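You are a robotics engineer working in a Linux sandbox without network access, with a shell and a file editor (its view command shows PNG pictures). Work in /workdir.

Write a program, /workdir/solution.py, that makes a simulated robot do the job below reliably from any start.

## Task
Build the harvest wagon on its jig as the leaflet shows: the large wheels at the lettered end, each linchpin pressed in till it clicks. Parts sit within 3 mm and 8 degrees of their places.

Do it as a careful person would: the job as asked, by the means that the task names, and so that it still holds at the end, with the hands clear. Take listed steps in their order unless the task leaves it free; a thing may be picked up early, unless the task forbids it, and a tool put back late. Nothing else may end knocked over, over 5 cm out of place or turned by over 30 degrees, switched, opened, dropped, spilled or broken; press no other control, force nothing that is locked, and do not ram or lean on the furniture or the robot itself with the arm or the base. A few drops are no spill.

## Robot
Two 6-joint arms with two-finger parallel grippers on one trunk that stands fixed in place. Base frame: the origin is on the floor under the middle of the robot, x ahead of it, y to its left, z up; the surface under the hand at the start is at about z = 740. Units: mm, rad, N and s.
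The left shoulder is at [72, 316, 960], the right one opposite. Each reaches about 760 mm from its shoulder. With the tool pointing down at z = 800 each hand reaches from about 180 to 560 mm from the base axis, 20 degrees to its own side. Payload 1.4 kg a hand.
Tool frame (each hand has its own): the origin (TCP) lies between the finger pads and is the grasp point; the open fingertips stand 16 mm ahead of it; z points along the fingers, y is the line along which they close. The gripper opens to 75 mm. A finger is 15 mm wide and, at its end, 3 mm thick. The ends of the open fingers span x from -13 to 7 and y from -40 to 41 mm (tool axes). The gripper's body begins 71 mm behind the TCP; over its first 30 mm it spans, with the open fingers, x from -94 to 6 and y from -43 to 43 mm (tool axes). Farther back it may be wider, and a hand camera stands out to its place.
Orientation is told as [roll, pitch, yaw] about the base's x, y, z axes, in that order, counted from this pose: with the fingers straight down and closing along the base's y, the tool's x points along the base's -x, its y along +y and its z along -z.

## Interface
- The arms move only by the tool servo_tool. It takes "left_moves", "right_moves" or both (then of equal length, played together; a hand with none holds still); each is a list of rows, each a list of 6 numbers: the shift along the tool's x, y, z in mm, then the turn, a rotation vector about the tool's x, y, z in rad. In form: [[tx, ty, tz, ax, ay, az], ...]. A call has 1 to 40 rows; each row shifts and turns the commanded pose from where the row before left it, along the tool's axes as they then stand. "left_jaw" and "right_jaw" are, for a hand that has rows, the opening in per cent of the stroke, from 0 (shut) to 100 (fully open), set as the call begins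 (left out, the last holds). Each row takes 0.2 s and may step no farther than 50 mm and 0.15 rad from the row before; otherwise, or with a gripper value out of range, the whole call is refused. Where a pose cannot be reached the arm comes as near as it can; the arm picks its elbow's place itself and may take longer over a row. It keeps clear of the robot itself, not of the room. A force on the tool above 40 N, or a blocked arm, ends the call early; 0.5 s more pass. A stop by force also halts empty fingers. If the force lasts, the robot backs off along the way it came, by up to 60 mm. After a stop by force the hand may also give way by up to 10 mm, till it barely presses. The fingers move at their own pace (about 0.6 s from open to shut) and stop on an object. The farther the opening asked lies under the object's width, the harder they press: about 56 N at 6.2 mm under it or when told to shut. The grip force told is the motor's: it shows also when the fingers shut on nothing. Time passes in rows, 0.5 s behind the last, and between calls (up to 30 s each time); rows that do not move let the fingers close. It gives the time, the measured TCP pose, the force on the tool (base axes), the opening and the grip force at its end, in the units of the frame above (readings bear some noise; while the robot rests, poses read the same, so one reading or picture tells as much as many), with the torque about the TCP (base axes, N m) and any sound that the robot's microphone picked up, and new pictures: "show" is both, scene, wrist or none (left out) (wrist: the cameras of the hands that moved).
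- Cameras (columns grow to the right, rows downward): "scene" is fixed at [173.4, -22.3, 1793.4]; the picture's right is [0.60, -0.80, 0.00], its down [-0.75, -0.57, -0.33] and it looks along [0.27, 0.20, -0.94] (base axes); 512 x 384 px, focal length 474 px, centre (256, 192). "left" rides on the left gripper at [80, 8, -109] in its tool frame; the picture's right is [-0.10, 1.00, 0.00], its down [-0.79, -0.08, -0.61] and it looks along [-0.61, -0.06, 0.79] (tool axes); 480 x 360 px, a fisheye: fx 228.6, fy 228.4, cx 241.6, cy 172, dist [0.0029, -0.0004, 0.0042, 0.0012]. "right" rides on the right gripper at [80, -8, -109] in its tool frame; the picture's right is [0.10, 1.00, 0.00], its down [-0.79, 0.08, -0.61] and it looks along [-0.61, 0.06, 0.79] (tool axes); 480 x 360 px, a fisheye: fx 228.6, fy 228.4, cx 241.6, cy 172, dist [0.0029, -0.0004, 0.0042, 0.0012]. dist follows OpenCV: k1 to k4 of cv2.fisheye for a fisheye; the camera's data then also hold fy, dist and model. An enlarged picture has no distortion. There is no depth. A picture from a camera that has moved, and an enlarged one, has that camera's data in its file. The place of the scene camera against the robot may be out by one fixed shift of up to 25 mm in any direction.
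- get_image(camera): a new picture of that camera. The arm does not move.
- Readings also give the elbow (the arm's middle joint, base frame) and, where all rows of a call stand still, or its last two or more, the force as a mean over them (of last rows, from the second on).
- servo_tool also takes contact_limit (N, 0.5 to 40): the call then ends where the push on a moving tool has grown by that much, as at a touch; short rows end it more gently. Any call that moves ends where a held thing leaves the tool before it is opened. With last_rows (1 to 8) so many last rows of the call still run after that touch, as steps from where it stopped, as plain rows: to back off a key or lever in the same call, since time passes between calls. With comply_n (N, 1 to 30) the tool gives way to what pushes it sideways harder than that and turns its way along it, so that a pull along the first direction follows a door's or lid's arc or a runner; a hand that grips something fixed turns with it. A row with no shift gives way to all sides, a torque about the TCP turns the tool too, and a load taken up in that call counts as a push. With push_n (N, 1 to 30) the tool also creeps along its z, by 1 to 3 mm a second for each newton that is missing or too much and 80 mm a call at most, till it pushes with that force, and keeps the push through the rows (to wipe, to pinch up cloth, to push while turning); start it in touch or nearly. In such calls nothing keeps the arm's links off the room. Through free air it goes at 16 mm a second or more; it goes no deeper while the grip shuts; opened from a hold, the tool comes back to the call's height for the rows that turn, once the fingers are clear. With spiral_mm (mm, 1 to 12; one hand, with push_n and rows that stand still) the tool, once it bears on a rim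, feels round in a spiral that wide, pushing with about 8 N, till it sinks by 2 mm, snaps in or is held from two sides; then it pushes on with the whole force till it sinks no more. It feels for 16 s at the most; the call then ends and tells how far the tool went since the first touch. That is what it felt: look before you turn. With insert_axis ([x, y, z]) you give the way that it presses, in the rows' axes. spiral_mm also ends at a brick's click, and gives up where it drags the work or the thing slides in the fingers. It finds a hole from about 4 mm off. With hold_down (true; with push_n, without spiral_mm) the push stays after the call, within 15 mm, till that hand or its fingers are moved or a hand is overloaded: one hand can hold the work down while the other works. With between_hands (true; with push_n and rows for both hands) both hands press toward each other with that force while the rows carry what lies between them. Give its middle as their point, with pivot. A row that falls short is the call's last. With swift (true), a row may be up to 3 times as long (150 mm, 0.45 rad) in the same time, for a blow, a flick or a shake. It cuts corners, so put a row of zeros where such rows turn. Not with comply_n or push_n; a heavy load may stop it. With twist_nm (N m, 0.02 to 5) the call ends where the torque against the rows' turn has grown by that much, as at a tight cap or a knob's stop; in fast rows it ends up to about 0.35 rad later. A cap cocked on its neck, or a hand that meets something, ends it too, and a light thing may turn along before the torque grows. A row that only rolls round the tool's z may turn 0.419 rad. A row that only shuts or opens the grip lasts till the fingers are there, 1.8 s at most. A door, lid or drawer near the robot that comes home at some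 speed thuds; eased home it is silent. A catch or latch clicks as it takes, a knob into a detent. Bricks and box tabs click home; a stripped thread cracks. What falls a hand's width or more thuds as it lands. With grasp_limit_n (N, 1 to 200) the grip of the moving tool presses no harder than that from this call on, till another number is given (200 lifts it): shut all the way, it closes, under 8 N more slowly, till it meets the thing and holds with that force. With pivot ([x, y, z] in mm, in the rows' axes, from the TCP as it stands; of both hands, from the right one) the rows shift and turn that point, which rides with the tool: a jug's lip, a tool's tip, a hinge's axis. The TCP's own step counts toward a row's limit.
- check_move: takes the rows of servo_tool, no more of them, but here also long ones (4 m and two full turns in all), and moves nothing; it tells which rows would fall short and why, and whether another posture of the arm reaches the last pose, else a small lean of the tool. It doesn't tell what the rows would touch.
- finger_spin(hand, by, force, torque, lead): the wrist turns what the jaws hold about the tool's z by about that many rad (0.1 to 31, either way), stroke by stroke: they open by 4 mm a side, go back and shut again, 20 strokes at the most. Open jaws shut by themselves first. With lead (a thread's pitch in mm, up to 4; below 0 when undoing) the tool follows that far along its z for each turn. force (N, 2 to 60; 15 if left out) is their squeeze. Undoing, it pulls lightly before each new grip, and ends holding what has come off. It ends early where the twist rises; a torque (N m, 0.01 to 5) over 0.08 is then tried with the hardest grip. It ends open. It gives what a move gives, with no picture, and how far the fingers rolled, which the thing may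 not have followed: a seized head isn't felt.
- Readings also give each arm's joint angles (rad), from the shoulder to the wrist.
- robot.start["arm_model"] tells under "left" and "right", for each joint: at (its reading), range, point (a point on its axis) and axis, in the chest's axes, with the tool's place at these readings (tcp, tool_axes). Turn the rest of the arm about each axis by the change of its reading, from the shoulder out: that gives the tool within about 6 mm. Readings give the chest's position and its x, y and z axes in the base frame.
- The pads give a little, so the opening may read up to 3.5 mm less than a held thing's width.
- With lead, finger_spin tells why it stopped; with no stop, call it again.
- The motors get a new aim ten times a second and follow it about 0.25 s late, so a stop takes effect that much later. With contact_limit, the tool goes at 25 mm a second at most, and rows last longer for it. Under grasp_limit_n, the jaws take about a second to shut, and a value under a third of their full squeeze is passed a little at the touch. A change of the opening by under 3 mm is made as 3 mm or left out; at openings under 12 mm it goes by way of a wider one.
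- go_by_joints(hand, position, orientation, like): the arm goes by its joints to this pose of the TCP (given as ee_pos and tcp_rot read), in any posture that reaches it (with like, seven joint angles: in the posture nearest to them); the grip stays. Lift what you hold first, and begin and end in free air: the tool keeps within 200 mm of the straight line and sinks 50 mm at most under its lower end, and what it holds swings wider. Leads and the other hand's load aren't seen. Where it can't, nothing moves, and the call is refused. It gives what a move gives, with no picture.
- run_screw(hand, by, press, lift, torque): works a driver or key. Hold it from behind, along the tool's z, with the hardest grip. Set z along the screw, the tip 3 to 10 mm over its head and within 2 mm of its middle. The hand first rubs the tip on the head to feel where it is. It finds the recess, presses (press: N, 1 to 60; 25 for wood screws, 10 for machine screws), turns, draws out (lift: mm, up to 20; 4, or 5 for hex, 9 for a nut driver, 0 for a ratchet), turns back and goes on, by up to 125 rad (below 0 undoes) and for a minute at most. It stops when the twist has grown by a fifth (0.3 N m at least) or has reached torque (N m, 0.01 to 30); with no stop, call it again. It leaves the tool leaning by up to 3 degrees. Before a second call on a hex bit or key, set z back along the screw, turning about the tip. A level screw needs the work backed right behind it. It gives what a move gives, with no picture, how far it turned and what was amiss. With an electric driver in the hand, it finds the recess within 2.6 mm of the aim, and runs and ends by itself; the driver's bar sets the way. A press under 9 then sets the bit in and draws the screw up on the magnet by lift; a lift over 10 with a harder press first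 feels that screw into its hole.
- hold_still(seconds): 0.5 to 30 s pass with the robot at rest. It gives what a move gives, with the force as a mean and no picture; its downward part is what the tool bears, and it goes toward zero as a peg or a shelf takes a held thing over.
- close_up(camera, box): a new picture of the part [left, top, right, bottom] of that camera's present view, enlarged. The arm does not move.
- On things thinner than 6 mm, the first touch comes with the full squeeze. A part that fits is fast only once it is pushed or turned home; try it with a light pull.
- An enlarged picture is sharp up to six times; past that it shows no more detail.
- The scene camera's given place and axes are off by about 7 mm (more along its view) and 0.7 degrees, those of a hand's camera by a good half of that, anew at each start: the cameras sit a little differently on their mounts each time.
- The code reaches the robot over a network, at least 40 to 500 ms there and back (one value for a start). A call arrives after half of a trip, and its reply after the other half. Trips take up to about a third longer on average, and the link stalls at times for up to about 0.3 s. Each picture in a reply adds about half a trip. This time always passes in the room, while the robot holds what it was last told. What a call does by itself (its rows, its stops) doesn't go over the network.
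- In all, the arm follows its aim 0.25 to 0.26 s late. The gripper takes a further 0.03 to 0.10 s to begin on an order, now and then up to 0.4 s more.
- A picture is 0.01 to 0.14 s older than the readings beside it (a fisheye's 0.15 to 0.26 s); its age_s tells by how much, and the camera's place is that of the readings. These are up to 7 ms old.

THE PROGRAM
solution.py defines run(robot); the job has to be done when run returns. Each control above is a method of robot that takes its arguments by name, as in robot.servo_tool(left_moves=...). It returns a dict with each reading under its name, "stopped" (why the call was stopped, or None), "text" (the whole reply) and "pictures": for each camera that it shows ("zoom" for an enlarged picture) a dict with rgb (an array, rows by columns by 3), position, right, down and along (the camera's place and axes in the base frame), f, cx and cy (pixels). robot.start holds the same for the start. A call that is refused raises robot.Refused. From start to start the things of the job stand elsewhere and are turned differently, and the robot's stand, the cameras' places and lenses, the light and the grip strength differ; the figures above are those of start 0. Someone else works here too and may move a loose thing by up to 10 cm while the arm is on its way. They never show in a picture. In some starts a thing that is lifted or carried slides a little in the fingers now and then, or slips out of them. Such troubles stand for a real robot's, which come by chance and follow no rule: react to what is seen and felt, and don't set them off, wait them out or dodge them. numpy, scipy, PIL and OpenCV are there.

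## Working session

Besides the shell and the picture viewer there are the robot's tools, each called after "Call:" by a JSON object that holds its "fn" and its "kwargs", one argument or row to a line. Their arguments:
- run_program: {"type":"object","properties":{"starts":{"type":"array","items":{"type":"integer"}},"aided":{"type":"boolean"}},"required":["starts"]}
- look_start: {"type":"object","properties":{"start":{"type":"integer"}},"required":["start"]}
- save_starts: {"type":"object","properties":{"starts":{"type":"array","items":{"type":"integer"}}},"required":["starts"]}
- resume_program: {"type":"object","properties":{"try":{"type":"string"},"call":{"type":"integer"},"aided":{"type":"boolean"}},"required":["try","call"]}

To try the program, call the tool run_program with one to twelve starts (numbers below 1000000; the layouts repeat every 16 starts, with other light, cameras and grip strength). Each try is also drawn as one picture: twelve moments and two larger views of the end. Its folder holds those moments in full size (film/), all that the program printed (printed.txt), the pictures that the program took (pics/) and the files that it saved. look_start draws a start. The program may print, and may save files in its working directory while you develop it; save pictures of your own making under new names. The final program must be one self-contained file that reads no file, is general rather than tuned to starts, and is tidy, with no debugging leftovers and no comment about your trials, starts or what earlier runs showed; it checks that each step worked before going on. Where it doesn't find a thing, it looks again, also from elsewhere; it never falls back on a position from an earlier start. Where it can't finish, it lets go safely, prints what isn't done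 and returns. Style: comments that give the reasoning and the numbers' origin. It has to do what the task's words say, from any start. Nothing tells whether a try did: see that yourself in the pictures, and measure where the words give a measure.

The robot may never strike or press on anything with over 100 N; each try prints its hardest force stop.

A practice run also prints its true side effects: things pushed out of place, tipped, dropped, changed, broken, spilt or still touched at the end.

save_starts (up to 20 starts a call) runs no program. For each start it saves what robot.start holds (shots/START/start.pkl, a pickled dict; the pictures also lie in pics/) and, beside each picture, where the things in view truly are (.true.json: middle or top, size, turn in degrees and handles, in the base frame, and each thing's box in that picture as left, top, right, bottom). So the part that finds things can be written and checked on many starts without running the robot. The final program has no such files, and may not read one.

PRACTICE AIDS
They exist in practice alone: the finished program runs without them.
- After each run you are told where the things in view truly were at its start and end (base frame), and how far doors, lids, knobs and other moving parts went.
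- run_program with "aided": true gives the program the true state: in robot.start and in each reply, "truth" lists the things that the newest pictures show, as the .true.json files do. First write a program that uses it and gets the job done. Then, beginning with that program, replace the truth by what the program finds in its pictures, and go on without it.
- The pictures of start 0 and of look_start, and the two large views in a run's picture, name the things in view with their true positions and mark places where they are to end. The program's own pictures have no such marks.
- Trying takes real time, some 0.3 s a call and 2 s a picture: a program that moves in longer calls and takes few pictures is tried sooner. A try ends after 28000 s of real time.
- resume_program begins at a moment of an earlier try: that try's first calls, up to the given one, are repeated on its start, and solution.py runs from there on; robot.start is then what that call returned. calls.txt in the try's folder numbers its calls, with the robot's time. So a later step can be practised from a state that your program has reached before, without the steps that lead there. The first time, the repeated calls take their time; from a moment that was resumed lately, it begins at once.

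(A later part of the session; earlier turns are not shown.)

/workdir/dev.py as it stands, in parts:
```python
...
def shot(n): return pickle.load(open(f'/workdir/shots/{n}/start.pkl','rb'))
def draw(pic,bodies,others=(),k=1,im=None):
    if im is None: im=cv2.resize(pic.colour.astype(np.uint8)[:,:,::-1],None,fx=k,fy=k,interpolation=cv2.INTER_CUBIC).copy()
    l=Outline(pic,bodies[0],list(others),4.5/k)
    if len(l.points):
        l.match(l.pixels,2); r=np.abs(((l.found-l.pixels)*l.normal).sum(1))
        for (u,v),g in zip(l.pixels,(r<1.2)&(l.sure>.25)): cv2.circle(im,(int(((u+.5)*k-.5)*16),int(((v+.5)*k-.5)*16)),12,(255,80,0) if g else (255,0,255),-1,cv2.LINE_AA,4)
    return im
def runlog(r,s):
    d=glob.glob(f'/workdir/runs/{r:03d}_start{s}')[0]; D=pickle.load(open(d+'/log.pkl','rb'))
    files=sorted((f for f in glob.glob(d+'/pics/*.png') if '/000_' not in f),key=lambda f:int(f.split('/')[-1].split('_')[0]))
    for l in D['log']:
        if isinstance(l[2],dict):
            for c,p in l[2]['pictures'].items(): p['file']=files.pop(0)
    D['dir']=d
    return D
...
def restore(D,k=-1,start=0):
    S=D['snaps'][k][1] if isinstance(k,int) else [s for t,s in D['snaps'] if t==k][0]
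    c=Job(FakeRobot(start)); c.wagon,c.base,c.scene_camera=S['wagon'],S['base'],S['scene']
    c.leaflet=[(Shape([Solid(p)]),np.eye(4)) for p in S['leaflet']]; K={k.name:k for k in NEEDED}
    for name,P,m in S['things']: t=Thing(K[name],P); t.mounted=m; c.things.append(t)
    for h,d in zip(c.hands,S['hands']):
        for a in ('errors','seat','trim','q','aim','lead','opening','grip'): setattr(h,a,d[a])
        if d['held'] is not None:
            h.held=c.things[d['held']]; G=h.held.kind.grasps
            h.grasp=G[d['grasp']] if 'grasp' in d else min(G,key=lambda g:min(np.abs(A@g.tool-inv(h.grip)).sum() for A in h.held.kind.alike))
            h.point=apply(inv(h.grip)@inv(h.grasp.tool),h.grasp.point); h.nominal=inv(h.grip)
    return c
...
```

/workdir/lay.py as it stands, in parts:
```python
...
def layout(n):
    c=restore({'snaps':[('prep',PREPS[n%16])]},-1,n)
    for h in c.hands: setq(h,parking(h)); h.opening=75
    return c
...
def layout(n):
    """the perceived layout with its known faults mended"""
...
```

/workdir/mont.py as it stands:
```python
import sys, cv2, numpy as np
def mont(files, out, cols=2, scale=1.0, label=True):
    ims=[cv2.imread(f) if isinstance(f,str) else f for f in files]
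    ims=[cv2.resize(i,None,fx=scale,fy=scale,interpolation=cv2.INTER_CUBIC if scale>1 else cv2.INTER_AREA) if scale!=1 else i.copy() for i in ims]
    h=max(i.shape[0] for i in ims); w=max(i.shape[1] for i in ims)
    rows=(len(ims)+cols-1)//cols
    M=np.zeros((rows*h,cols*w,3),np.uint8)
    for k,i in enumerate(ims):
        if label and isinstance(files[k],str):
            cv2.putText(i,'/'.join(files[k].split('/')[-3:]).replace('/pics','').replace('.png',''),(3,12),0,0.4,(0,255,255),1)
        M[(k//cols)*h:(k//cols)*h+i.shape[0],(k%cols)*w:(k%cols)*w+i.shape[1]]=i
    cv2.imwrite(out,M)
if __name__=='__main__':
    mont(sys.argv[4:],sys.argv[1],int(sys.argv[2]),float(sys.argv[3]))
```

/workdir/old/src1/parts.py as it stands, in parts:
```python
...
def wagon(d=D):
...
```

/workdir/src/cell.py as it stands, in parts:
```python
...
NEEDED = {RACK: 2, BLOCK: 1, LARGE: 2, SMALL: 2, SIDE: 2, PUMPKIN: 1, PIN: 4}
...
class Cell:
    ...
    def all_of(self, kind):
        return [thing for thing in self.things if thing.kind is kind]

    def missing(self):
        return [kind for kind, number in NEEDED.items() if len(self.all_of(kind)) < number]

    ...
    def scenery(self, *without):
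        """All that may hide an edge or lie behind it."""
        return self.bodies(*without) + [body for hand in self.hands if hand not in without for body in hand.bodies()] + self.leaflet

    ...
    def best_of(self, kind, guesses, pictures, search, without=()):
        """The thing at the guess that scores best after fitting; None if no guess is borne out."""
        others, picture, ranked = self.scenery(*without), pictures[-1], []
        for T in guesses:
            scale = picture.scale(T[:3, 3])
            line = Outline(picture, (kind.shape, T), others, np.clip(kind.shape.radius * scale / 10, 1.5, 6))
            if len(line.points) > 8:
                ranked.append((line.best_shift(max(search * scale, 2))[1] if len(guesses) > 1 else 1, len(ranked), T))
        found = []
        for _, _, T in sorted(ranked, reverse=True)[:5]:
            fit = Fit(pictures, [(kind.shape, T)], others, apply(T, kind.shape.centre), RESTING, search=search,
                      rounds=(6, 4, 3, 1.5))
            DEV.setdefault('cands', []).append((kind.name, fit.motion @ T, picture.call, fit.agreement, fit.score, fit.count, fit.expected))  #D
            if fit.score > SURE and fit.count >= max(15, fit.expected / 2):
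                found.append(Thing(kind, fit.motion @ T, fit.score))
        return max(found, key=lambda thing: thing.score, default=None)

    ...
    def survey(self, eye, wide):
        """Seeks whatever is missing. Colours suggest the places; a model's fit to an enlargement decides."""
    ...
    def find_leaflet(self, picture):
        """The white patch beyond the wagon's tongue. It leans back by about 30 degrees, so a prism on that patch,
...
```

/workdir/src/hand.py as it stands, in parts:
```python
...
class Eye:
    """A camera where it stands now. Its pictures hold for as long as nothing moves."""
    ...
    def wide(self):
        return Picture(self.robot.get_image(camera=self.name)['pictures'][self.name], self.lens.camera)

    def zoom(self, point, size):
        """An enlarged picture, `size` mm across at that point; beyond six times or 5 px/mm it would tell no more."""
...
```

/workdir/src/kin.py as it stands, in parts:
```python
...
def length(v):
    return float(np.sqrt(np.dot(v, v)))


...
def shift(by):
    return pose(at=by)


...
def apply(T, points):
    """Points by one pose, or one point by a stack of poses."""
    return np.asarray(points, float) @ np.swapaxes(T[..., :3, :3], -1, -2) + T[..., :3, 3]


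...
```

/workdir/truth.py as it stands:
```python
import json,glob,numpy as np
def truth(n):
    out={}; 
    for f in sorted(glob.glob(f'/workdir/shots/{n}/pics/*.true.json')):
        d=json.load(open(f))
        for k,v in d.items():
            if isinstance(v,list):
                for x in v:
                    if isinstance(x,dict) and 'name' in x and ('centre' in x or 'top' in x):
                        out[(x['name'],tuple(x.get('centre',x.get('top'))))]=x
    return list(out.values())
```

Call:
{"fn": "run_program", "kwargs": {
  "starts": [32,33,34,35,36,37,38,39]
}}

```text
start 32: the program ran to its end; ended at 18 s after 37 calls; force stops 0; side effects: none; picture: runs/031_start32/film.png
truly, at the start (base frame, mm): large wheel middle [469.0, 406.0, 775.0], turned 160.0 degrees; small wheel middle [572.0, 368.0, 769.0], turned -20.0 degrees; stake side middle [544.0, 442.0, 769.0], turned -110.0 degrees; large wheel middle [410.0, 33.0, 775.0], turned 178.0 degrees; small wheel middle [520.0, 30.0, 769.0], turned -2.0 degrees; stake side middle [466.0, -29.0, 769.0], turned -92.0 degrees; wagon pumpkin middle [507.0, -170.0, 766.0], turned -131.0 degrees; linchpin middle [299.0, 202.0, 757.0], turned -98.0 degrees; linchpin middle [351.0, 225.0, 745.0], turned -82.0 degrees; linchpin middle [321.0, 61.0, 745.0], turned 103.0 degrees; brown kit box right front ear middle [319.0, -371.0, 741.0], turned to -0.0 degrees (shut 90.0, open 0.0); brown kit box right side middle [319.0, -478.0, 741.0], turned to 0.0 degrees (shut 90.0, open 0.0); brown kit box front wall middle [430.0, -373.0, 741.0], turned to -0.0 degrees (shut 90.0, open 0.0); brown kit box wall top middle [430.0, -345.0, 741.0], turned to -0.0 degrees (shut 90.0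, open 0.0); brown kit box inner wall middle [430.0, -318.0, 741.0], turned to 0.0 degrees (shut 90.0, open 0.0); brown kit box middle [430.0, -478.0, 741.0], turned 180.0 degrees
truly, at the end (base frame, mm): large wheel middle [469.0, 406.0, 775.0], turned 160.0 degrees; small wheel middle [572.0, 368.0, 769.0], turned -20.0 degrees; stake side middle [544.0, 442.0, 769.0], turned -110.0 degrees; large wheel middle [410.0, 33.0, 775.0], turned 178.0 degrees; small wheel middle [520.0, 30.0, 769.0], turned -2.0 degrees; stake side middle [466.0, -29.0, 769.0], turned -92.0 degrees; wagon pumpkin middle [507.0, -170.0, 766.0], turned -131.0 degrees; linchpin middle [299.0, 202.0, 757.0], turned -98.0 degrees; linchpin middle [351.0, 225.0, 745.0], turned -82.0 degrees; linchpin middle [321.0, 61.0, 745.0], turned 103.0 degrees; brown kit box right front ear middle [319.0, -371.0, 741.0], turned to -0.0 degrees (shut 90.0, open 0.0); brown kit box inner wall middle [430.0, -318.0, 741.0], turned to 0.0 degrees (shut 90.0, open 0.0); brown kit box wall top middle [430.0, -345.0, 741.0], turned to -0.0 degrees (shut 90.0, open 0.0); brown kit box right side middle [319.0, -478.0, 741.0], turned to 0.0 degrees (shut 90.0, open 0.0); brown kit box front wall middle [430.0, -373.0, 741.0], turned to -0.0 degrees (shut 90.0, open 0.0); brown kit box middle [430.0, -478.0, 741.0], turned 180.0 degrees
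truly, parts that move: brown kit box right front ear turns from 90 (shut) to 0 (open) degrees: -0 at the start, -0 to -0 on the way, -0 at the end; brown kit box right side turns from 90 (shut) to 0 (open) degrees: 0 at the start, 0 to 0 on the way, 0 at the end; brown kit box front wall turns from 90 (shut) to 0 (open) degrees: -0 at the start, -0 to -0 on the way, -0 at the end; brown kit box wall top turns from 90 (shut) to 0 (open) degrees: -0 at the start, -0 to -0 on the way, -0 at the end; brown kit box inner wall turns from 90 (shut) to 0 (open) degrees: 0 at the start, 0 to 0 on the way, 0 at the end

start 33: the program ran to its end; ended at 19 s after 37 calls; force stops 0; side effects: none; picture: runs/031_start33/film.png
truly, at the start (base frame, mm): large wheel middle [509.0, 396.0, 775.0], turned -168.0 degrees; small wheel middle [617.0, 419.0, 769.0], turned 12.0 degrees; stake side middle [554.0, 467.0, 769.0], turned -78.0 degrees; large wheel middle [397.0, 85.0, 775.0], turned 163.0 degrees; small wheel middle [502.0, 54.0, 769.0], turned -16.0 degrees; stake side middle [435.0, 11.0, 769.0], turned -106.0 degrees; wagon pumpkin middle [612.0, 35.0, 766.0], turned -165.0 degrees; linchpin middle [256.0, 232.0, 745.0], turned 99.0 degrees; linchpin middle [403.0, 333.0, 745.0], turned 27.0 degrees; linchpin middle [283.0, 154.0, 745.0], turned 54.0 degrees; linchpin middle [290.0, 35.0, 745.0], turned 9.0 degrees; brown kit box wall top middle [430.0, -295.0, 741.0], turned to -0.0 degrees (shut 90.0, open 0.0); brown kit box front wall middle [430.0, -323.0, 741.0], turned to -0.0 degrees (shut 90.0, open 0.0); brown kit box inner wall middle [430.0, -268.0, 741.0], turned to 0.0 degrees (shut 90.0, open 0.0); brown kit box right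 front ear middle [319.0, -321.0, 741.0], turned to -0.0 degrees (shut 90.0, open 0.0); brown kit box middle [430.0, -428.0, 741.0], turned 180.0 degrees
truly, at the end (base frame, mm): large wheel middle [509.0, 396.0, 775.0], turned -168.0 degrees; small wheel middle [617.0, 419.0, 769.0], turned 12.0 degrees; stake side middle [554.0, 467.0, 769.0], turned -78.0 degrees; large wheel middle [397.0, 85.0, 775.0], turned 163.0 degrees; small wheel middle [502.0, 54.0, 769.0], turned -16.0 degrees; stake side middle [435.0, 11.0, 769.0], turned -106.0 degrees; wagon pumpkin middle [612.0, 35.0, 766.0], turned -165.0 degrees; linchpin middle [256.0, 232.0, 745.0], turned 99.0 degrees; linchpin middle [403.0, 333.0, 745.0], turned 27.0 degrees; linchpin middle [283.0, 154.0, 745.0], turned 54.0 degrees; linchpin middle [290.0, 35.0, 745.0], turned 9.0 degrees; brown kit box right front ear middle [319.0, -321.0, 741.0], turned to -0.0 degrees (shut 90.0, open 0.0); brown kit box right side middle [319.0, -428.0, 741.0], turned to 0.0 degrees (shut 90.0, open 0.0); brown kit box wall top middle [430.0, -295.0, 741.0], turned to -0.0 degrees (shut 90.0, open 0.0); brown kit box front wall middle [430.0, -323.0, 741.0], turned to -0.0 degrees (shut 90.0, open 0.0); brown kit box inner wall middle [430.0, -268.0, 741.0], turned to 0.0 degrees (shut 90.0, open 0.0)
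truly, parts that move: brown kit box wall top turns from 90 (shut) to 0 (open) degrees: -0 at the start, -0 to -0 on the way, -0 at the end; brown kit box front wall turns from 90 (shut) to 0 (open) degrees: -0 at the start, -0 to -0 on the way, -0 at the end; brown kit box inner wall turns from 90 (shut) to 0 (open) degrees: 0 at the start, 0 to 0 on the way, 0 at the end; brown kit box right front ear turns from 90 (shut) to 0 (open) degrees: -0 at the start, -0 to -0 on the way, -0 at the end; brown kit box right side turns from 90 (shut) to 0 (open) degrees: 0 at the start, 0 to 0 on the way, 0 at the end

start 34: the program ran to its end; ended at 22 s after 35 calls; force stops 0; side effects: none; picture: runs/031_start34/film.png
truly, at the start (base frame, mm): large wheel middle [462.0, 351.0, 775.0], turned -159.0 degrees; small wheel middle [565.0, 390.0, 769.0], turned 20.0 degrees; stake side middle [496.0, 428.0, 769.0], turned -70.0 degrees; large wheel middle [301.0, 22.0, 775.0], turned -174.0 degrees; small wheel middle [410.0, 33.0, 769.0], turned 6.0 degrees; stake side middle [365.0, -32.0, 769.0], turned -84.0 degrees; wagon pumpkin middle [521.0, -5.0, 766.0], turned -106.0 degrees; linchpin middle [312.0, 238.0, 745.0], turned 10.0 degrees; linchpin middle [231.0, 244.0, 745.0], turned 91.0 degrees; linchpin middle [210.0, 164.0, 745.0], turned -17.0 degrees; linchpin middle [245.0, 108.0, 745.0], turned -176.0 degrees; wheel rack middle [362.0, -2.0, 748.0], turned -84.0 degrees; linchpin block middle [283.0, 226.0, 748.0], turned -96.0 degrees; wagon bed middle [458.0, 170.0, 805.0], turned -90.0 degrees; wheel rack middle [506.0, 400.0, 748.0], turned -70.0 degrees; brown kit box inner wall middle [380.0, -318.0, 741.0], turned to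 0.0 degrees (shut 90.0, open 0.0)
truly, at the end (base frame, mm): large wheel middle [462.0, 351.0, 775.0], turned -159.0 degrees; small wheel middle [565.0, 390.0, 769.0], turned 20.0 degrees; stake side middle [496.0, 428.0, 769.0], turned -70.0 degrees; large wheel middle [301.0, 22.0, 775.0], turned -174.0 degrees; small wheel middle [410.0, 33.0, 769.0], turned 6.0 degrees; stake side middle [365.0, -32.0, 769.0], turned -84.0 degrees; wagon pumpkin middle [521.0, -5.0, 766.0], turned -106.0 degrees; linchpin middle [312.0, 238.0, 745.0], turned 10.0 degrees; linchpin middle [231.0, 244.0, 745.0], turned 91.0 degrees; linchpin middle [210.0, 164.0, 745.0], turned -17.0 degrees; linchpin middle [245.0, 108.0, 745.0], turned -176.0 degrees; brown kit box right front ear middle [269.0, -371.0, 741.0], turned to -0.0 degrees (shut 90.0, open 0.0); brown kit box inner wall middle [380.0, -318.0, 741.0], turned to 0.0 degrees (shut 90.0, open 0.0); brown kit box wall top middle [380.0, -345.0, 741.0], turned to -0.0 degrees (shut 90.0, open 0.0); brown kit box front wall middle [380.0, -373.0, 741.0], turned to -0.0 degrees (shut 90.0, open 0.0); brown kit box right side middle [269.0, -478.0, 741.0], turned to 0.0 degrees (shut 90.0, open 0.0)
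truly, parts that move: brown kit box inner wall turns from 90 (shut) to 0 (open) degrees: 0 at the start, 0 to 0 on the way, 0 at the end; brown kit box right front ear turns from 90 (shut) to 0 (open) degrees: -0 at the start, -0 to -0 on the way, -0 at the end; brown kit box wall top turns from 90 (shut) to 0 (open) degrees: -0 at the start, -0 to -0 on the way, -0 at the end; brown kit box front wall turns from 90 (shut) to 0 (open) degrees: -0 at the start, -0 to -0 on the way, -0 at the end; brown kit box right side turns from 90 (shut) to 0 (open) degrees: 0 at the start, 0 to 0 on the way, 0 at the end

start 35: the program ran to its end; ended at 12 s after 35 calls; force stops 0; side effects: none; picture: runs/031_start35/film.png
truly, at the start (base frame, mm): large wheel middle [442.0, 363.0, 775.0], turned -158.0 degrees; small wheel middle [544.0, 405.0, 769.0], turned 22.0 degrees; stake side middle [473.0, 441.0, 769.0], turned -68.0 degrees; large wheel middle [320.0, 20.0, 775.0], turned -171.0 degrees; small wheel middle [428.0, 37.0, 769.0], turned 9.0 degrees; stake side middle [386.0, -30.0, 769.0], turned -81.0 degrees; wagon pumpkin middle [548.0, 27.0, 766.0], turned 101.0 degrees; linchpin middle [282.0, 336.0, 745.0], turned -8.0 degrees; linchpin middle [342.0, 338.0, 745.0], turned 178.0 degrees; linchpin middle [320.0, 148.0, 757.0], turned -90.0 degrees; linchpin middle [347.0, 105.0, 745.0], turned -17.0 degrees; brown kit box inner wall middle [430.0, -318.0, 741.0], turned to 0.0 degrees (shut 90.0, open 0.0); brown kit box wall top middle [430.0, -345.0, 741.0], turned to -0.0 degrees (shut 90.0, open 0.0); brown kit box front wall middle [430.0, -373.0, 741.0], turned to -0.0 degrees (shut 90.0, open 0.0); brown kit box right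 front ear middle [319.0, -371.0, 741.0], turned to -0.0 degrees (shut 90.0, open 0.0); brown kit box left front ear middle [541.0, -371.0, 741.0], turned to -0.0 degrees (shut 90.0, open 0.0)
truly, at the end (base frame, mm): large wheel middle [442.0, 363.0, 775.0], turned -158.0 degrees; small wheel middle [544.0, 405.0, 769.0], turned 22.0 degrees; stake side middle [473.0, 441.0, 769.0], turned -68.0 degrees; large wheel middle [320.0, 20.0, 775.0], turned -171.0 degrees; small wheel middle [428.0, 37.0, 769.0], turned 9.0 degrees; stake side middle [386.0, -30.0, 769.0], turned -81.0 degrees; wagon pumpkin middle [548.0, 27.0, 766.0], turned 101.0 degrees; linchpin middle [282.0, 336.0, 745.0], turned -8.0 degrees; linchpin middle [342.0, 338.0, 745.0], turned 178.0 degrees; linchpin middle [320.0, 148.0, 757.0], turned -90.0 degrees; linchpin middle [347.0, 105.0, 745.0], turned -17.0 degrees; brown kit box right front ear middle [319.0, -371.0, 741.0], turned to -0.0 degrees (shut 90.0, open 0.0); brown kit box inner wall middle [430.0, -318.0, 741.0], turned to 0.0 degrees (shut 90.0, open 0.0); brown kit box wall top middle [430.0, -345.0, 741.0], turned to -0.0 degrees (shut 90.0, open 0.0); brown kit box right side middle [319.0, -478.0, 741.0], turned to 0.0 degrees (shut 90.0, open 0.0); brown kit box front wall middle [430.0, -373.0, 741.0], turned to -0.0 degrees (shut 90.0, open 0.0)
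truly, parts that move: brown kit box inner wall turns from 90 (shut) to 0 (open) degrees: 0 at the start, 0 to 0 on the way, 0 at the end; brown kit box wall top turns from 90 (shut) to 0 (open) degrees: -0 at the start, -0 to -0 on the way, -0 at the end; brown kit box front wall turns from 90 (shut) to 0 (open) degrees: -0 at the start, -0 to -0 on the way, -0 at the end; brown kit box right front ear turns from 90 (shut) to 0 (open) degrees: -0 at the start, -0 to -0 on the way, -0 at the end; brown kit box left front ear turns from 90 (shut) to 0 (open) degrees: -0 at the start, -0 to -0 on the way, -0 at the end; brown kit box right side turns from 90 (shut) to 0 (open) degrees: 0 at the start, 0 to 0 on the way, 0 at the end

start 36: the program ran to its end; ended at 16 s after 35 calls; force stops 0; side effects: none; picture: runs/031_start36/film.png
truly, at the start (base frame, mm): large wheel middle [514.0, 443.0, 775.0], turned -160.0 degrees; small wheel middle [618.0, 480.0, 769.0], turned 19.0 degrees; stake side middle [549.0, 519.0, 769.0], turned -70.0 degrees; large wheel middle [426.0, 132.0, 775.0], turned 176.0 degrees; small wheel middle [536.0, 125.0, 769.0], turned -3.0 degrees; stake side middle [481.0, 68.0, 769.0], turned -94.0 degrees; wagon pumpkin middle [479.0, -38.0, 766.0], turned -89.0 degrees; linchpin middle [320.0, 292.0, 757.0], turned -90.0 degrees; linchpin middle [392.0, 416.0, 745.0], turned -149.0 degrees; linchpin middle [285.0, 201.0, 745.0], turned -123.0 degrees; linchpin middle [283.0, 135.0, 745.0], turned -106.0 degrees; brown kit box front wall middle [430.0, -273.0, 741.0], turned to -0.0 degrees (shut 90.0, open 0.0); brown kit box wall top middle [430.0, -245.0, 741.0], turned to -0.0 degrees (shut 90.0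, open 0.0); brown kit box right front ear middle [319.0, -271.0, 741.0], turned to -0.0 degrees (shut 90.0, open 0.0); brown kit box middle [430.0, -378.0, 741.0], turned 180.0 degrees; brown kit box inner wall middle [430.0, -218.0, 741.0], turned to 0.0 degrees (shut 90.0, open 0.0)
truly, at the end (base frame, mm): large wheel middle [514.0, 443.0, 775.0], turned -160.0 degrees; small wheel middle [618.0, 480.0, 769.0], turned 19.0 degrees; stake side middle [549.0, 519.0, 769.0], turned -70.0 degrees; large wheel middle [426.0, 132.0, 775.0], turned 176.0 degrees; small wheel middle [536.0, 125.0, 769.0], turned -3.0 degrees; stake side middle [481.0, 68.0, 769.0], turned -94.0 degrees; wagon pumpkin middle [479.0, -38.0, 766.0], turned -89.0 degrees; linchpin middle [320.0, 292.0, 757.0], turned -90.0 degrees; linchpin middle [392.0, 416.0, 745.0], turned -149.0 degrees; linchpin middle [285.0, 201.0, 745.0], turned -123.0 degrees; linchpin middle [283.0, 135.0, 745.0], turned -106.0 degrees; brown kit box right front ear middle [319.0, -271.0, 741.0], turned to -0.0 degrees (shut 90.0, open 0.0); brown kit box right side middle [319.0, -378.0, 741.0], turned to 0.0 degrees (shut 90.0, open 0.0); brown kit box front wall middle [430.0, -273.0, 741.0], turned to -0.0 degrees (shut 90.0, open 0.0); brown kit box wall top middle [430.0, -245.0, 741.0], turned to -0.0 degrees (shut 90.0, open 0.0); brown kit box right back ear middle [320.0, -484.0, 741.0], turned to 0.0 degrees (shut 90.0, open 0.0)
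truly, parts that move: brown kit box front wall turns from 90 (shut) to 0 (open) degrees: -0 at the start, -0 to -0 on the way, -0 at the end; brown kit box wall top turns from 90 (shut) to 0 (open) degrees: -0 at the start, -0 to -0 on the way, -0 at the end; brown kit box right front ear turns from 90 (shut) to 0 (open) degrees: -0 at the start, -0 to -0 on the way, -0 at the end; brown kit box inner wall turns from 90 (shut) to 0 (open) degrees: 0 at the start, 0 to 0 on the way, 0 at the end; brown kit box right side turns from 90 (shut) to 0 (open) degrees: 0 at the start, 0 to 0 on the way, 0 at the end; brown kit box right back ear turns from 90 (shut) to 0 (open) degrees: 0 at the start, 0 to 0 on the way, 0 at the end

start 37: the program ran to its end; ended at 23 s after 35 calls; force stops 0; side effects: none; picture: runs/031_start37/film.png
truly, at the start (base frame, mm): large wheel middle [359.0, 349.0, 775.0], turned 178.0 degrees; small wheel middle [469.0, 345.0, 769.0], turned -3.0 degrees; stake side middle [419.0, 407.0, 769.0], turned -92.0 degrees; large wheel middle [467.0, 16.0, 775.0], turned -173.0 degrees; small wheel middle [576.0, 30.0, 769.0], turned 7.0 degrees; stake side middle [532.0, -36.0, 769.0], turned -83.0 degrees; wagon pumpkin middle [728.0, 72.0, 766.0], turned 176.0 degrees; linchpin middle [321.0, 200.0, 745.0], turned 77.0 degrees; linchpin middle [447.0, 291.0, 745.0], turned -178.0 degrees; linchpin middle [305.0, 151.0, 745.0], turned 103.0 degrees; linchpin middle [387.0, 15.0, 745.0], turned 13.0 degrees; brown kit box right front ear middle [369.0, -371.0, 741.0], turned to -0.0 degrees (shut 90.0, open 0.0); brown kit box inner wall middle [480.0, -318.0, 741.0], turned to 0.0 degrees (shut 90.0, open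 0.0); brown kit box wall top middle [480.0, -345.0, 741.0], turned to -0.0 degrees (shut 90.0, open 0.0); brown kit box front wall middle [480.0, -373.0, 741.0], turned to -0.0 degrees (shut 90.0, open 0.0); brown kit box right side middle [369.0, -478.0, 741.0], turned to 0.0 degrees (shut 90.0, open 0.0)
truly, at the end (base frame, mm): large wheel middle [359.0, 349.0, 775.0], turned 178.0 degrees; small wheel middle [469.0, 345.0, 769.0], turned -3.0 degrees; stake side middle [419.0, 407.0, 769.0], turned -92.0 degrees; large wheel middle [467.0, 16.0, 775.0], turned -173.0 degrees; small wheel middle [576.0, 30.0, 769.0], turned 7.0 degrees; stake side middle [532.0, -36.0, 769.0], turned -83.0 degrees; wagon pumpkin middle [728.0, 72.0, 766.0], turned 176.0 degrees; linchpin middle [321.0, 200.0, 745.0], turned 77.0 degrees; linchpin middle [447.0, 291.0, 745.0], turned -178.0 degrees; linchpin middle [305.0, 151.0, 745.0], turned 103.0 degrees; linchpin middle [387.0, 15.0, 745.0], turned 13.0 degrees; brown kit box right front ear middle [369.0, -371.0, 741.0], turned to -0.0 degrees (shut 90.0, open 0.0); brown kit box right side middle [369.0, -478.0, 741.0], turned to 0.0 degrees (shut 90.0, open 0.0); wheel rack middle [418.0, 377.0, 748.0], turned -92.0 degrees; brown kit box inner wall middle [480.0, -318.0, 741.0], turned to 0.0 degrees (shut 90.0, open 0.0); brown kit box wall top middle [480.0, -345.0, 741.0], turned to -0.0 degrees (shut 90.0, open 0.0)
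truly, parts that move: brown kit box right front ear turns from 90 (shut) to 0 (open) degrees: -0 at the start, -0 to -0 on the way, -0 at the end; brown kit box inner wall turns from 90 (shut) to 0 (open) degrees: 0 at the start, 0 to 0 on the way, 0 at the end; brown kit box wall top turns from 90 (shut) to 0 (open) degrees: -0 at the start, -0 to -0 on the way, -0 at the end; brown kit box front wall turns from 90 (shut) to 0 (open) degrees: -0 at the start, -0 to -0 on the way, -0 at the end; brown kit box right side turns from 90 (shut) to 0 (open) degrees: 0 at the start, 0 to 0 on the way, 0 at the end

start 38: the program ran to its end; ended at 19 s after 39 calls; force stops 0; side effects: none; picture: runs/031_start38/film.png
truly, at the start (base frame, mm): large wheel middle [331.0, 103.0, 775.0], turned -174.0 degrees; small wheel middle [441.0, 114.0, 769.0], turned 6.0 degrees; stake side middle [383.0, 169.0, 769.0], turned -84.0 degrees; large wheel middle [324.0, -194.0, 775.0], turned -178.0 degrees; small wheel middle [434.0, -190.0, 769.0], turned 2.0 degrees; stake side middle [384.0, -252.0, 769.0], turned -88.0 degrees; wagon pumpkin middle [591.0, -276.0, 766.0], turned -6.0 degrees; linchpin middle [230.0, 120.0, 745.0], turned 28.0 degrees; linchpin middle [231.0, 79.0, 745.0], turned 137.0 degrees; linchpin middle [216.0, -92.0, 745.0], turned 137.0 degrees; linchpin middle [246.0, -161.0, 745.0], turned 35.0 degrees; wheel rack middle [383.0, -222.0, 748.0], turned -88.0 degrees; linchpin block middle [270.0, -30.0, 748.0], turned -90.0 degrees; wagon bed middle [457.0, -30.0, 805.0], turned -90.0 degrees; wheel rack middle [386.0, 139.0, 748.0], turned -84.0 degrees; brown kit box inner wall middle [380.0, -518.0, 741.0], turned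 to 0.0 degrees (shut 90.0, open 0.0)
truly, at the end (base frame, mm): large wheel middle [331.0, 103.0, 775.0], turned -174.0 degrees; small wheel middle [441.0, 114.0, 769.0], turned 6.0 degrees; stake side middle [383.0, 169.0, 769.0], turned -84.0 degrees; large wheel middle [324.0, -194.0, 775.0], turned -178.0 degrees; small wheel middle [434.0, -190.0, 769.0], turned 2.0 degrees; stake side middle [384.0, -252.0, 769.0], turned -88.0 degrees; wagon pumpkin middle [591.0, -276.0, 766.0], turned -6.0 degrees; linchpin middle [230.0, 120.0, 745.0], turned 28.0 degrees; linchpin middle [231.0, 79.0, 745.0], turned 137.0 degrees; linchpin middle [216.0, -92.0, 745.0], turned 137.0 degrees; linchpin middle [246.0, -161.0, 745.0], turned 35.0 degrees; brown kit box right front ear middle [269.0, -571.0, 741.0], turned to -0.0 degrees (shut 90.0, open 0.0); brown kit box inner wall middle [380.0, -518.0, 741.0], turned to 0.0 degrees (shut 90.0, open 0.0); brown kit box wall top middle [380.0, -545.0, 741.0], turned to -0.0 degrees (shut 90.0, open 0.0); brown kit box front wall middle [380.0, -573.0, 741.0], turned to -0.0 degrees (shut 90.0, open 0.0); wheel rack middle [386.0, 139.0, 748.0], turned -84.0 degrees
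truly, parts that move: brown kit box inner wall turns from 90 (shut) to 0 (open) degrees: 0 at the start, 0 to 0 on the way, 0 at the end; brown kit box right front ear turns from 90 (shut) to 0 (open) degrees: -0 at the start, -0 to -0 on the way, -0 at the end; brown kit box wall top turns from 90 (shut) to 0 (open) degrees: -0 at the start, -0 to -0 on the way, -0 at the end; brown kit box front wall turns from 90 (shut) to 0 (open) degrees: -0 at the start, -0 to -0 on the way, -0 at the end

start 39: the program ran to its end; ended at 25 s after 39 calls; force stops 0; side effects: none; picture: runs/031_start39/film.png
truly, at the start (base frame, mm): large wheel middle [375.0, 437.0, 775.0], turned 152.0 degrees; small wheel middle [472.0, 385.0, 769.0], turned -28.0 degrees; stake side middle [454.0, 463.0, 769.0], turned -118.0 degrees; large wheel middle [338.0, 89.0, 775.0], turned 174.0 degrees; small wheel middle [447.0, 77.0, 769.0], turned -6.0 degrees; stake side middle [389.0, 23.0, 769.0], turned -96.0 degrees; wagon pumpkin middle [602.0, -37.0, 766.0], turned 43.0 degrees; linchpin middle [254.0, 383.0, 745.0], turned -157.0 degrees; linchpin middle [305.0, 375.0, 745.0], turned 89.0 degrees; linchpin middle [324.0, 220.0, 757.0], turned -89.0 degrees; linchpin middle [294.0, 197.0, 745.0], turned 176.0 degrees; brown kit box wall top middle [430.0, -295.0, 741.0], turned to -0.0 degrees (shut 90.0, open 0.0); brown kit box front wall middle [430.0, -323.0, 741.0], turned to -0.0 degrees (shut 90.0, open 0.0); brown kit box inner wall middle [430.0, -268.0, 741.0], turned to 0.0 degrees (shut 90.0, open 0.0); brown kit box right front ear middle [319.0, -321.0, 741.0], turned to -0.0 degrees (shut 90.0, open 0.0); brown kit box middle [430.0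, -428.0, 741.0], turned 180.0 degrees
truly, at the end (base frame, mm): large wheel middle [375.0, 437.0, 775.0], turned 152.0 degrees; small wheel middle [472.0, 385.0, 769.0], turned -28.0 degrees; stake side middle [454.0, 463.0, 769.0], turned -118.0 degrees; large wheel middle [338.0, 89.0, 775.0], turned 174.0 degrees; small wheel middle [447.0, 77.0, 769.0], turned -6.0 degrees; stake side middle [389.0, 23.0, 769.0], turned -96.0 degrees; wagon pumpkin middle [602.0, -37.0, 766.0], turned 43.0 degrees; linchpin middle [254.0, 383.0, 745.0], turned -157.0 degrees; linchpin middle [305.0, 375.0, 745.0], turned 89.0 degrees; linchpin middle [324.0, 220.0, 757.0], turned -89.0 degrees; linchpin middle [294.0, 197.0, 745.0], turned 176.0 degrees; brown kit box right front ear middle [319.0, -321.0, 741.0], turned to -0.0 degrees (shut 90.0, open 0.0); brown kit box right side middle [319.0, -428.0, 741.0], turned to 0.0 degrees (shut 90.0, open 0.0); brown kit box wall top middle [430.0, -295.0, 741.0], turned to -0.0 degrees (shut 90.0, open 0.0); brown kit box front wall middle [430.0, -323.0, 741.0], turned to -0.0 degrees (shut 90.0, open 0.0); brown kit box inner wall middle [430.0, -268.0, 741.0], turned to 0.0 degrees (shut 90.0, open 0.0)
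truly, parts that move: brown kit box wall top turns from 90 (shut) to 0 (open) degrees: -0 at the start, -0 to -0 on the way, -0 at the end; brown kit box front wall turns from 90 (shut) to 0 (open) degrees: -0 at the start, -0 to -0 on the way, -0 at the end; brown kit box inner wall turns from 90 (shut) to 0 (open) degrees: 0 at the start, 0 to 0 on the way, 0 at the end; brown kit box right front ear turns from 90 (shut) to 0 (open) degrees: -0 at the start, -0 to -0 on the way, -0 at the end; brown kit box right side turns from 90 (shut) to 0 (open) degrees: 0 at the start, 0 to 0 on the way, 0 at the end
```

```bash
cd /workdir; export OMP_NUM_THREADS=1; sed -i "s/c.wagon,c.base,c.scene_camera=S\['wagon'\],S\['base'\],S\['scene'\]/c.wagon,c.base=S['wagon'],S['base']; c.scene=Eye(c.robot,'scene',S['scene'])/" dev.py
cat > scn.py <<'E'
"""scn.py RUN:START.. offline replay of the scene survey from a mosaic of zooms; compares with the truth"""
from lay import *
from truth import truth
DEV={}
NM={'wagon pumpkin':'pumpkin','wheel rack':'rack','linchpin block':'pin block'}
class Replay:
    Refused=RuntimeError
    def __init__(s,r,n):
        D=s.D=runlog(r,n); s.start=dict(shot(n%16)); s.wide=[l[2]['pictures']['scene'] for l in D['log'] if l[0]=='get_image' and 'scene' in l[2]['pictures']][-1]
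        s.wide['rgb']=cv2.imread(s.wide['file'])[:,:,::-1]; s.start['pictures']=dict(s.start['pictures'],scene=s.wide)
        s.big=np.zeros((1536,2048,3),np.uint8)
        for l in D['log'][-16:]:
            b=l[1]['box']; im=cv2.imread(l[2]['pictures']['zoom']['file'])[:,:,::-1].astype(float); im*=s.wide['rgb'][b[1]:b[3],b[0]:b[2]].mean()/im.mean()
            s.big[4*b[1]:4*b[3],4*b[0]:4*b[2]]=im.clip(0,255)
    def get_image(s,camera): return {'pictures':{'scene':s.wide},'text':''}
    def close_up(s,camera,box):
        l,t,r,b=box; k=512/(r-l); w=s.wide; im=cv2.resize(s.big[4*t:4*b,4*l:4*r],(512,round((b-t)*k)),interpolation=cv2.INTER_AREA if k<4 else cv2.INTER_CUBIC)
        return {'pictures':{'zoom':dict(w,rgb=im,f=w['f']*k,cx=(w['cx']-l)*k,cy=(w['cy']-t)*k)},'text':''}
def truths(n):
    c=layout(n); T=[(t.kind.name,t.centre-c.wagon[:3,3]) for t in c.things]; return T
def judge(things,wagon,n):
    T=truths(n); out=[]
    for t in things:
        d=min(length(t.centre-wagon[:3,3]-p) for k,p in T if k==t.kind.name)
        out.append(f'{t.kind.name[:2]}{t.score:.2f}'+(f'!{d:.0f}{(t.centre-wagon[:3,3]).round()}' if d>5 else ''))
    return ' '.join(out)
if __name__=='__main__':
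  for a in sys.argv[1:]:
    r,n=map(int,a.split(':')); R=Replay(r,n); c=restore(R.D,'prep',n); c.robot=R; c.scene=Eye(R,'scene',c.scene.lens.camera); c.things=[]; DEV.clear(); t0=time.time()
    w=c.scene.wide(); c.find_leaflet(w); c.survey(c.scene,w); T=truths(n)
    bad=sorted([(round(s,2),k[:2],round(ag,2),cnt) for k,P,call,ag,s,cnt,ex in DEV['cands'] if cnt>=max(15,ex/2) and min(length(apply(P,{q.name:q for q in NEEDED}[k].shape.centre)-c.wagon[:3,3]-p) for k2,p in T if k2==k)>6])[-3:]
    print(n,judge(c.things,c.wagon,n),'MISS',[k.name for k in c.missing()],'' if c.leaflet else 'NOLEAF','false',[(float(a),b,float(d),e) for a,b,d,e in bad],f'{time.time()-t0:.0f}s',flush=True)
E
sed -i 's/fit.motion @ T, picture.call,/fit.motion @ T, getattr(picture, "call", 0),/' src/cell.py
grep -h "scene missed\|Error\|Trouble\|^.*real" runs/031_*/dev.txt; python3 scn.py 31:3{2,3,4,5} > v/o1.txt 2>&1 & python3 scn.py 31:3{6,7,8,9} >v/o2.txt 2>&1; wait; cat v/o1.txt v/o2.txt
```

```text
[21 3s] scene missed ['stake side']
[37 3s] real 47 cpu 12 pictures 35
[21 4s] scene missed ['stake side']
[37 4s] real 44 cpu 10 pictures 35
[19 6s] scene missed []
[35 6s] real 39 cpu 6 pictures 33
[19 5s] scene missed []
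[35 5s] real 33 cpu 5 pictures 33
[19 4s] scene missed []
[35 4s] real 34 cpu 6 pictures 33
[19 5s] scene missed []
[35 5s] real 39 cpu 5 pictures 33
[23 7s] scene missed []
[39 7s] real 44 cpu 11 pictures 36
[23 8s] scene missed ['stake side']
[39 8s] real 43 cpu 9 pictures 35
Traceback (most recent call last):
  File "/workdir/scn.py", line 30, in <module>
    w=c.scene.wide(); c.find_leaflet(w); c.survey(c.scene,w); T=truths(n)
                                         ~~~~~~~~^^^^^^^^^^^
  File "/workdir/src/cell.py", line 215, in survey
    self.adopt([self.best_of(kind, [T], [wide], 10) for T in view.slabs(mask, size, NEEDED[kind] + 2)])
                ~~~~~~~~~~~~^^^^^^^^^^^^^^^^^^^^^^^
  File "/workdir/src/cell.py", line 192, in best_of
    DEV.setdefault('cands', []).append((kind.name, fit.motion @ T, getattr(picture, "call", 0), fit.agreement, fit.score, fit.count, fit.expected))  #D
    ^^^
NameError: name 'DEV' is not defined
Traceback (most recent call last):
  File "/workdir/scn.py", line 30, in <module>
    w=c.scene.wide(); c.find_leaflet(w); c.survey(c.scene,w); T=truths(n)
                                         ~~~~~~~~^^^^^^^^^^^
  File "/workdir/src/cell.py", line 215, in survey
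    self.adopt([self.best_of(kind, [T], [wide], 10) for T in view.slabs(mask, size, NEEDED[kind] + 2)])
                ~~~~~~~~~~~~^^^^^^^^^^^^^^^^^^^^^^^
  File "/workdir/src/cell.py", line 192, in best_of
    DEV.setdefault('cands', []).append((kind.name, fit.motion @ T, getattr(picture, "call", 0), fit.agreement, fit.score, fit.count, fit.expected))  #D
    ^^^
NameError: name 'DEV' is not defined
```

```bash
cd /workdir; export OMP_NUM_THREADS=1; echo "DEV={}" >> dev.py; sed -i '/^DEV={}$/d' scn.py
python3 scn.py 31:3{2,3,4,5} > v/o1.txt 2>&1 & python3 scn.py 31:3{6,7,8,9} >v/o2.txt 2>&1; wait; cat v/o1.txt v/o2.txt
```

```text
32 ra0.76 ra0.76 pi0.82 la0.70 sm0.69 st0.43 sm0.71 la0.63 pu0.67!5[  24. -340.   26.] st0.55 li0.66 li0.66 li0.65 MISS ['linchpin']  false [(0.53, 'li', 0.72, 46), (0.54, 'li', 0.71, 41), (0.54, 'sm', 0.76, 88)] 7s
33 ra0.73 ra0.67!5[ 82. 221.   8.] pi0.83 la0.69 sm0.68 st0.54 sm0.73 la0.66 st0.43 pu0.71 li0.70 li0.68 li0.66 li0.66 MISS []  false [(0.55, 'li', 0.7, 39), (0.55, 'li', 0.71, 37), (0.64, 'pi', 0.76, 23)] 5s
34 ra0.86 ra0.78 pi0.83 la0.64 st0.63 sm0.59 la0.70 sm0.67 st0.38 pu0.64 li0.66 MISS ['linchpin']  false [(0.42, 'la', 0.57, 92), (0.46, 'sm', 0.66, 98), (0.53, 'sm', 0.7, 80)] 4s
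35 ra0.80 ra0.64!7[  8. 245.   8.] pi0.82!5[-160.    2.    8.] sm0.58 st0.53 la0.48 la0.78 sm0.72!5[ 66. 235.  28.] st0.47!5[ -4. 272.  29.] pu0.65 li0.67 li0.64 li0.62 li0.58 MISS []  false [(0.49, 'li', 0.62, 20), (0.56, 'sm', 0.69, 94), (0.64, 'ra', 0.89, 51)] 4s
36 ra0.76 ra0.57 pi0.85 sm0.61 st0.58 la0.58 la0.77 sm0.72 st0.52 pu0.63 li0.71 li0.65 li0.63 li0.61 MISS []  false [(0.55, 'li', 0.69, 41), (0.56, 'sm', 0.71, 103), (0.57, 'li', 0.72, 42)] 4s
37 ra0.80 ra0.71 pi0.78 st0.74 sm0.53 la0.52 sm0.67 la0.66 st0.40 pu0.68 li0.69 li0.67 li0.66!14[-143. -156.    5.] li0.64 MISS []  false [(0.52, 'li', 0.67, 40), (0.63, 'li', 0.85, 55), (0.66, 'li', 0.9, 60)] 4s
38 ra0.88 ra0.61 pi0.73 sm0.42 la0.41 la0.68 sm0.61 st0.45!5[ -48. -222.   30.] pu0.62!7[ 159. -246.   26.] st0.45!26[-44. 197.   4.] li0.74!5[-199.  111.    5.] li0.69!6[-186. -130.    5.] li0.67!5[-215.  -60.    5.] MISS ['linchpin']  false [(0.6, 'pu', 0.91, 89), (0.61, 'pu', 0.92, 94), (0.62, 'pu', 0.93, 94)] 9s
39 ra0.77 ra0.76 pi0.78 la0.61 sm0.56 st0.46 sm0.63 la0.60 pu0.63 li0.67 li0.65 li0.64 MISS ['stake side', 'linchpin']  false [(0.53, 'li', 0.72, 46), (0.53, 'pi', 0.65, 55), (0.55, 'li', 0.73, 46)] 8s
```

```bash
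cd /workdir; export OMP_NUM_THREADS=1; cat > t25.py <<'E'
from scn import *
ims=[]
for a in sys.argv[1:]:
    r,n=map(int,a.split(':')); R=Replay(r,n); c=restore(R.D,'prep',n); print(n,'real run:',judge(c.things,c.wagon,n))
    c.robot=R; c.scene=Eye(R,'scene',c.scene.lens.camera); c.things=[]; w=c.scene.wide(); c.find_leaflet(w); c.survey(c.scene,w)
    L=layout(n)
    for t in L.things:
        p=t.centre-L.wagon[:3,3]
        if min([length(u.centre-c.wagon[:3,3]-p) for u in c.all_of(t.kind)],default=99)>10:
            P=shift(c.wagon[:3,3]-L.wagon[:3,3])@t.pose; z=c.scene.zoom(p+c.wagon[:3,3],3*t.kind.shape.radius+40); im=draw(z,[(t.kind.shape,P)],c.scenery(),0.7); cv2.putText(im,f'{n} {t.kind.name}',(3,14),0,.5,(0,255,255),1); ims.append(im)
mont(ims,'v/a.png',4,1)
E
python3 t25.py 31:3{2,3,4,7,8,9}
```

```text
32 real run: ra1.00 ra1.00 pi1.00 la1.00 sm1.00 sm1.00 la1.00 pu1.00 st1.00 li1.00 li1.00 li1.00 li1.00!195[  34. -122.    6.]
33 real run: ra1.00 ra1.00!5[ 82. 221.   8.] pi1.00 la1.00 sm1.00 la1.00 sm1.00 st1.00 pu1.00 li1.00 li1.00 li1.00 li1.00
34 real run: ra1.00 ra1.00 pi1.00 la1.00 sm1.00 st1.00 sm1.00 la1.00 st1.00 pu1.00 li1.00 li1.00 li1.00!78[-144.  143.    5.] li1.00!75[-161. -133.    5.]
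37 real run: ra1.00 ra1.00 pi1.00 st1.00 sm1.00 la1.00 la1.00 sm1.00 st1.00 pu1.00 li1.00!14[-143. -156.    5.] li1.00 li1.00 li1.00
38 real run: ra1.00 ra1.00 pi1.00 sm1.00 la1.00 la1.00 sm1.00 st1.00!5[ -48. -222.   30.] pu1.00!7[ 159. -246.   26.] st1.00!14[-47. 208.  20.] li1.00!6[-200.  152.    5.] li1.00!5[-215.  -61.    5.] li1.00!5[-199.  111.    5.] li1.00!6[-186. -130.    5.]
39 real run: ra1.00 ra1.00 pi1.00 la1.00 sm1.00 st1.00 sm1.00 la1.00 pu1.00 li1.00 li1.00 li1.00 li1.00!164[ -49. -122.    5.]
```

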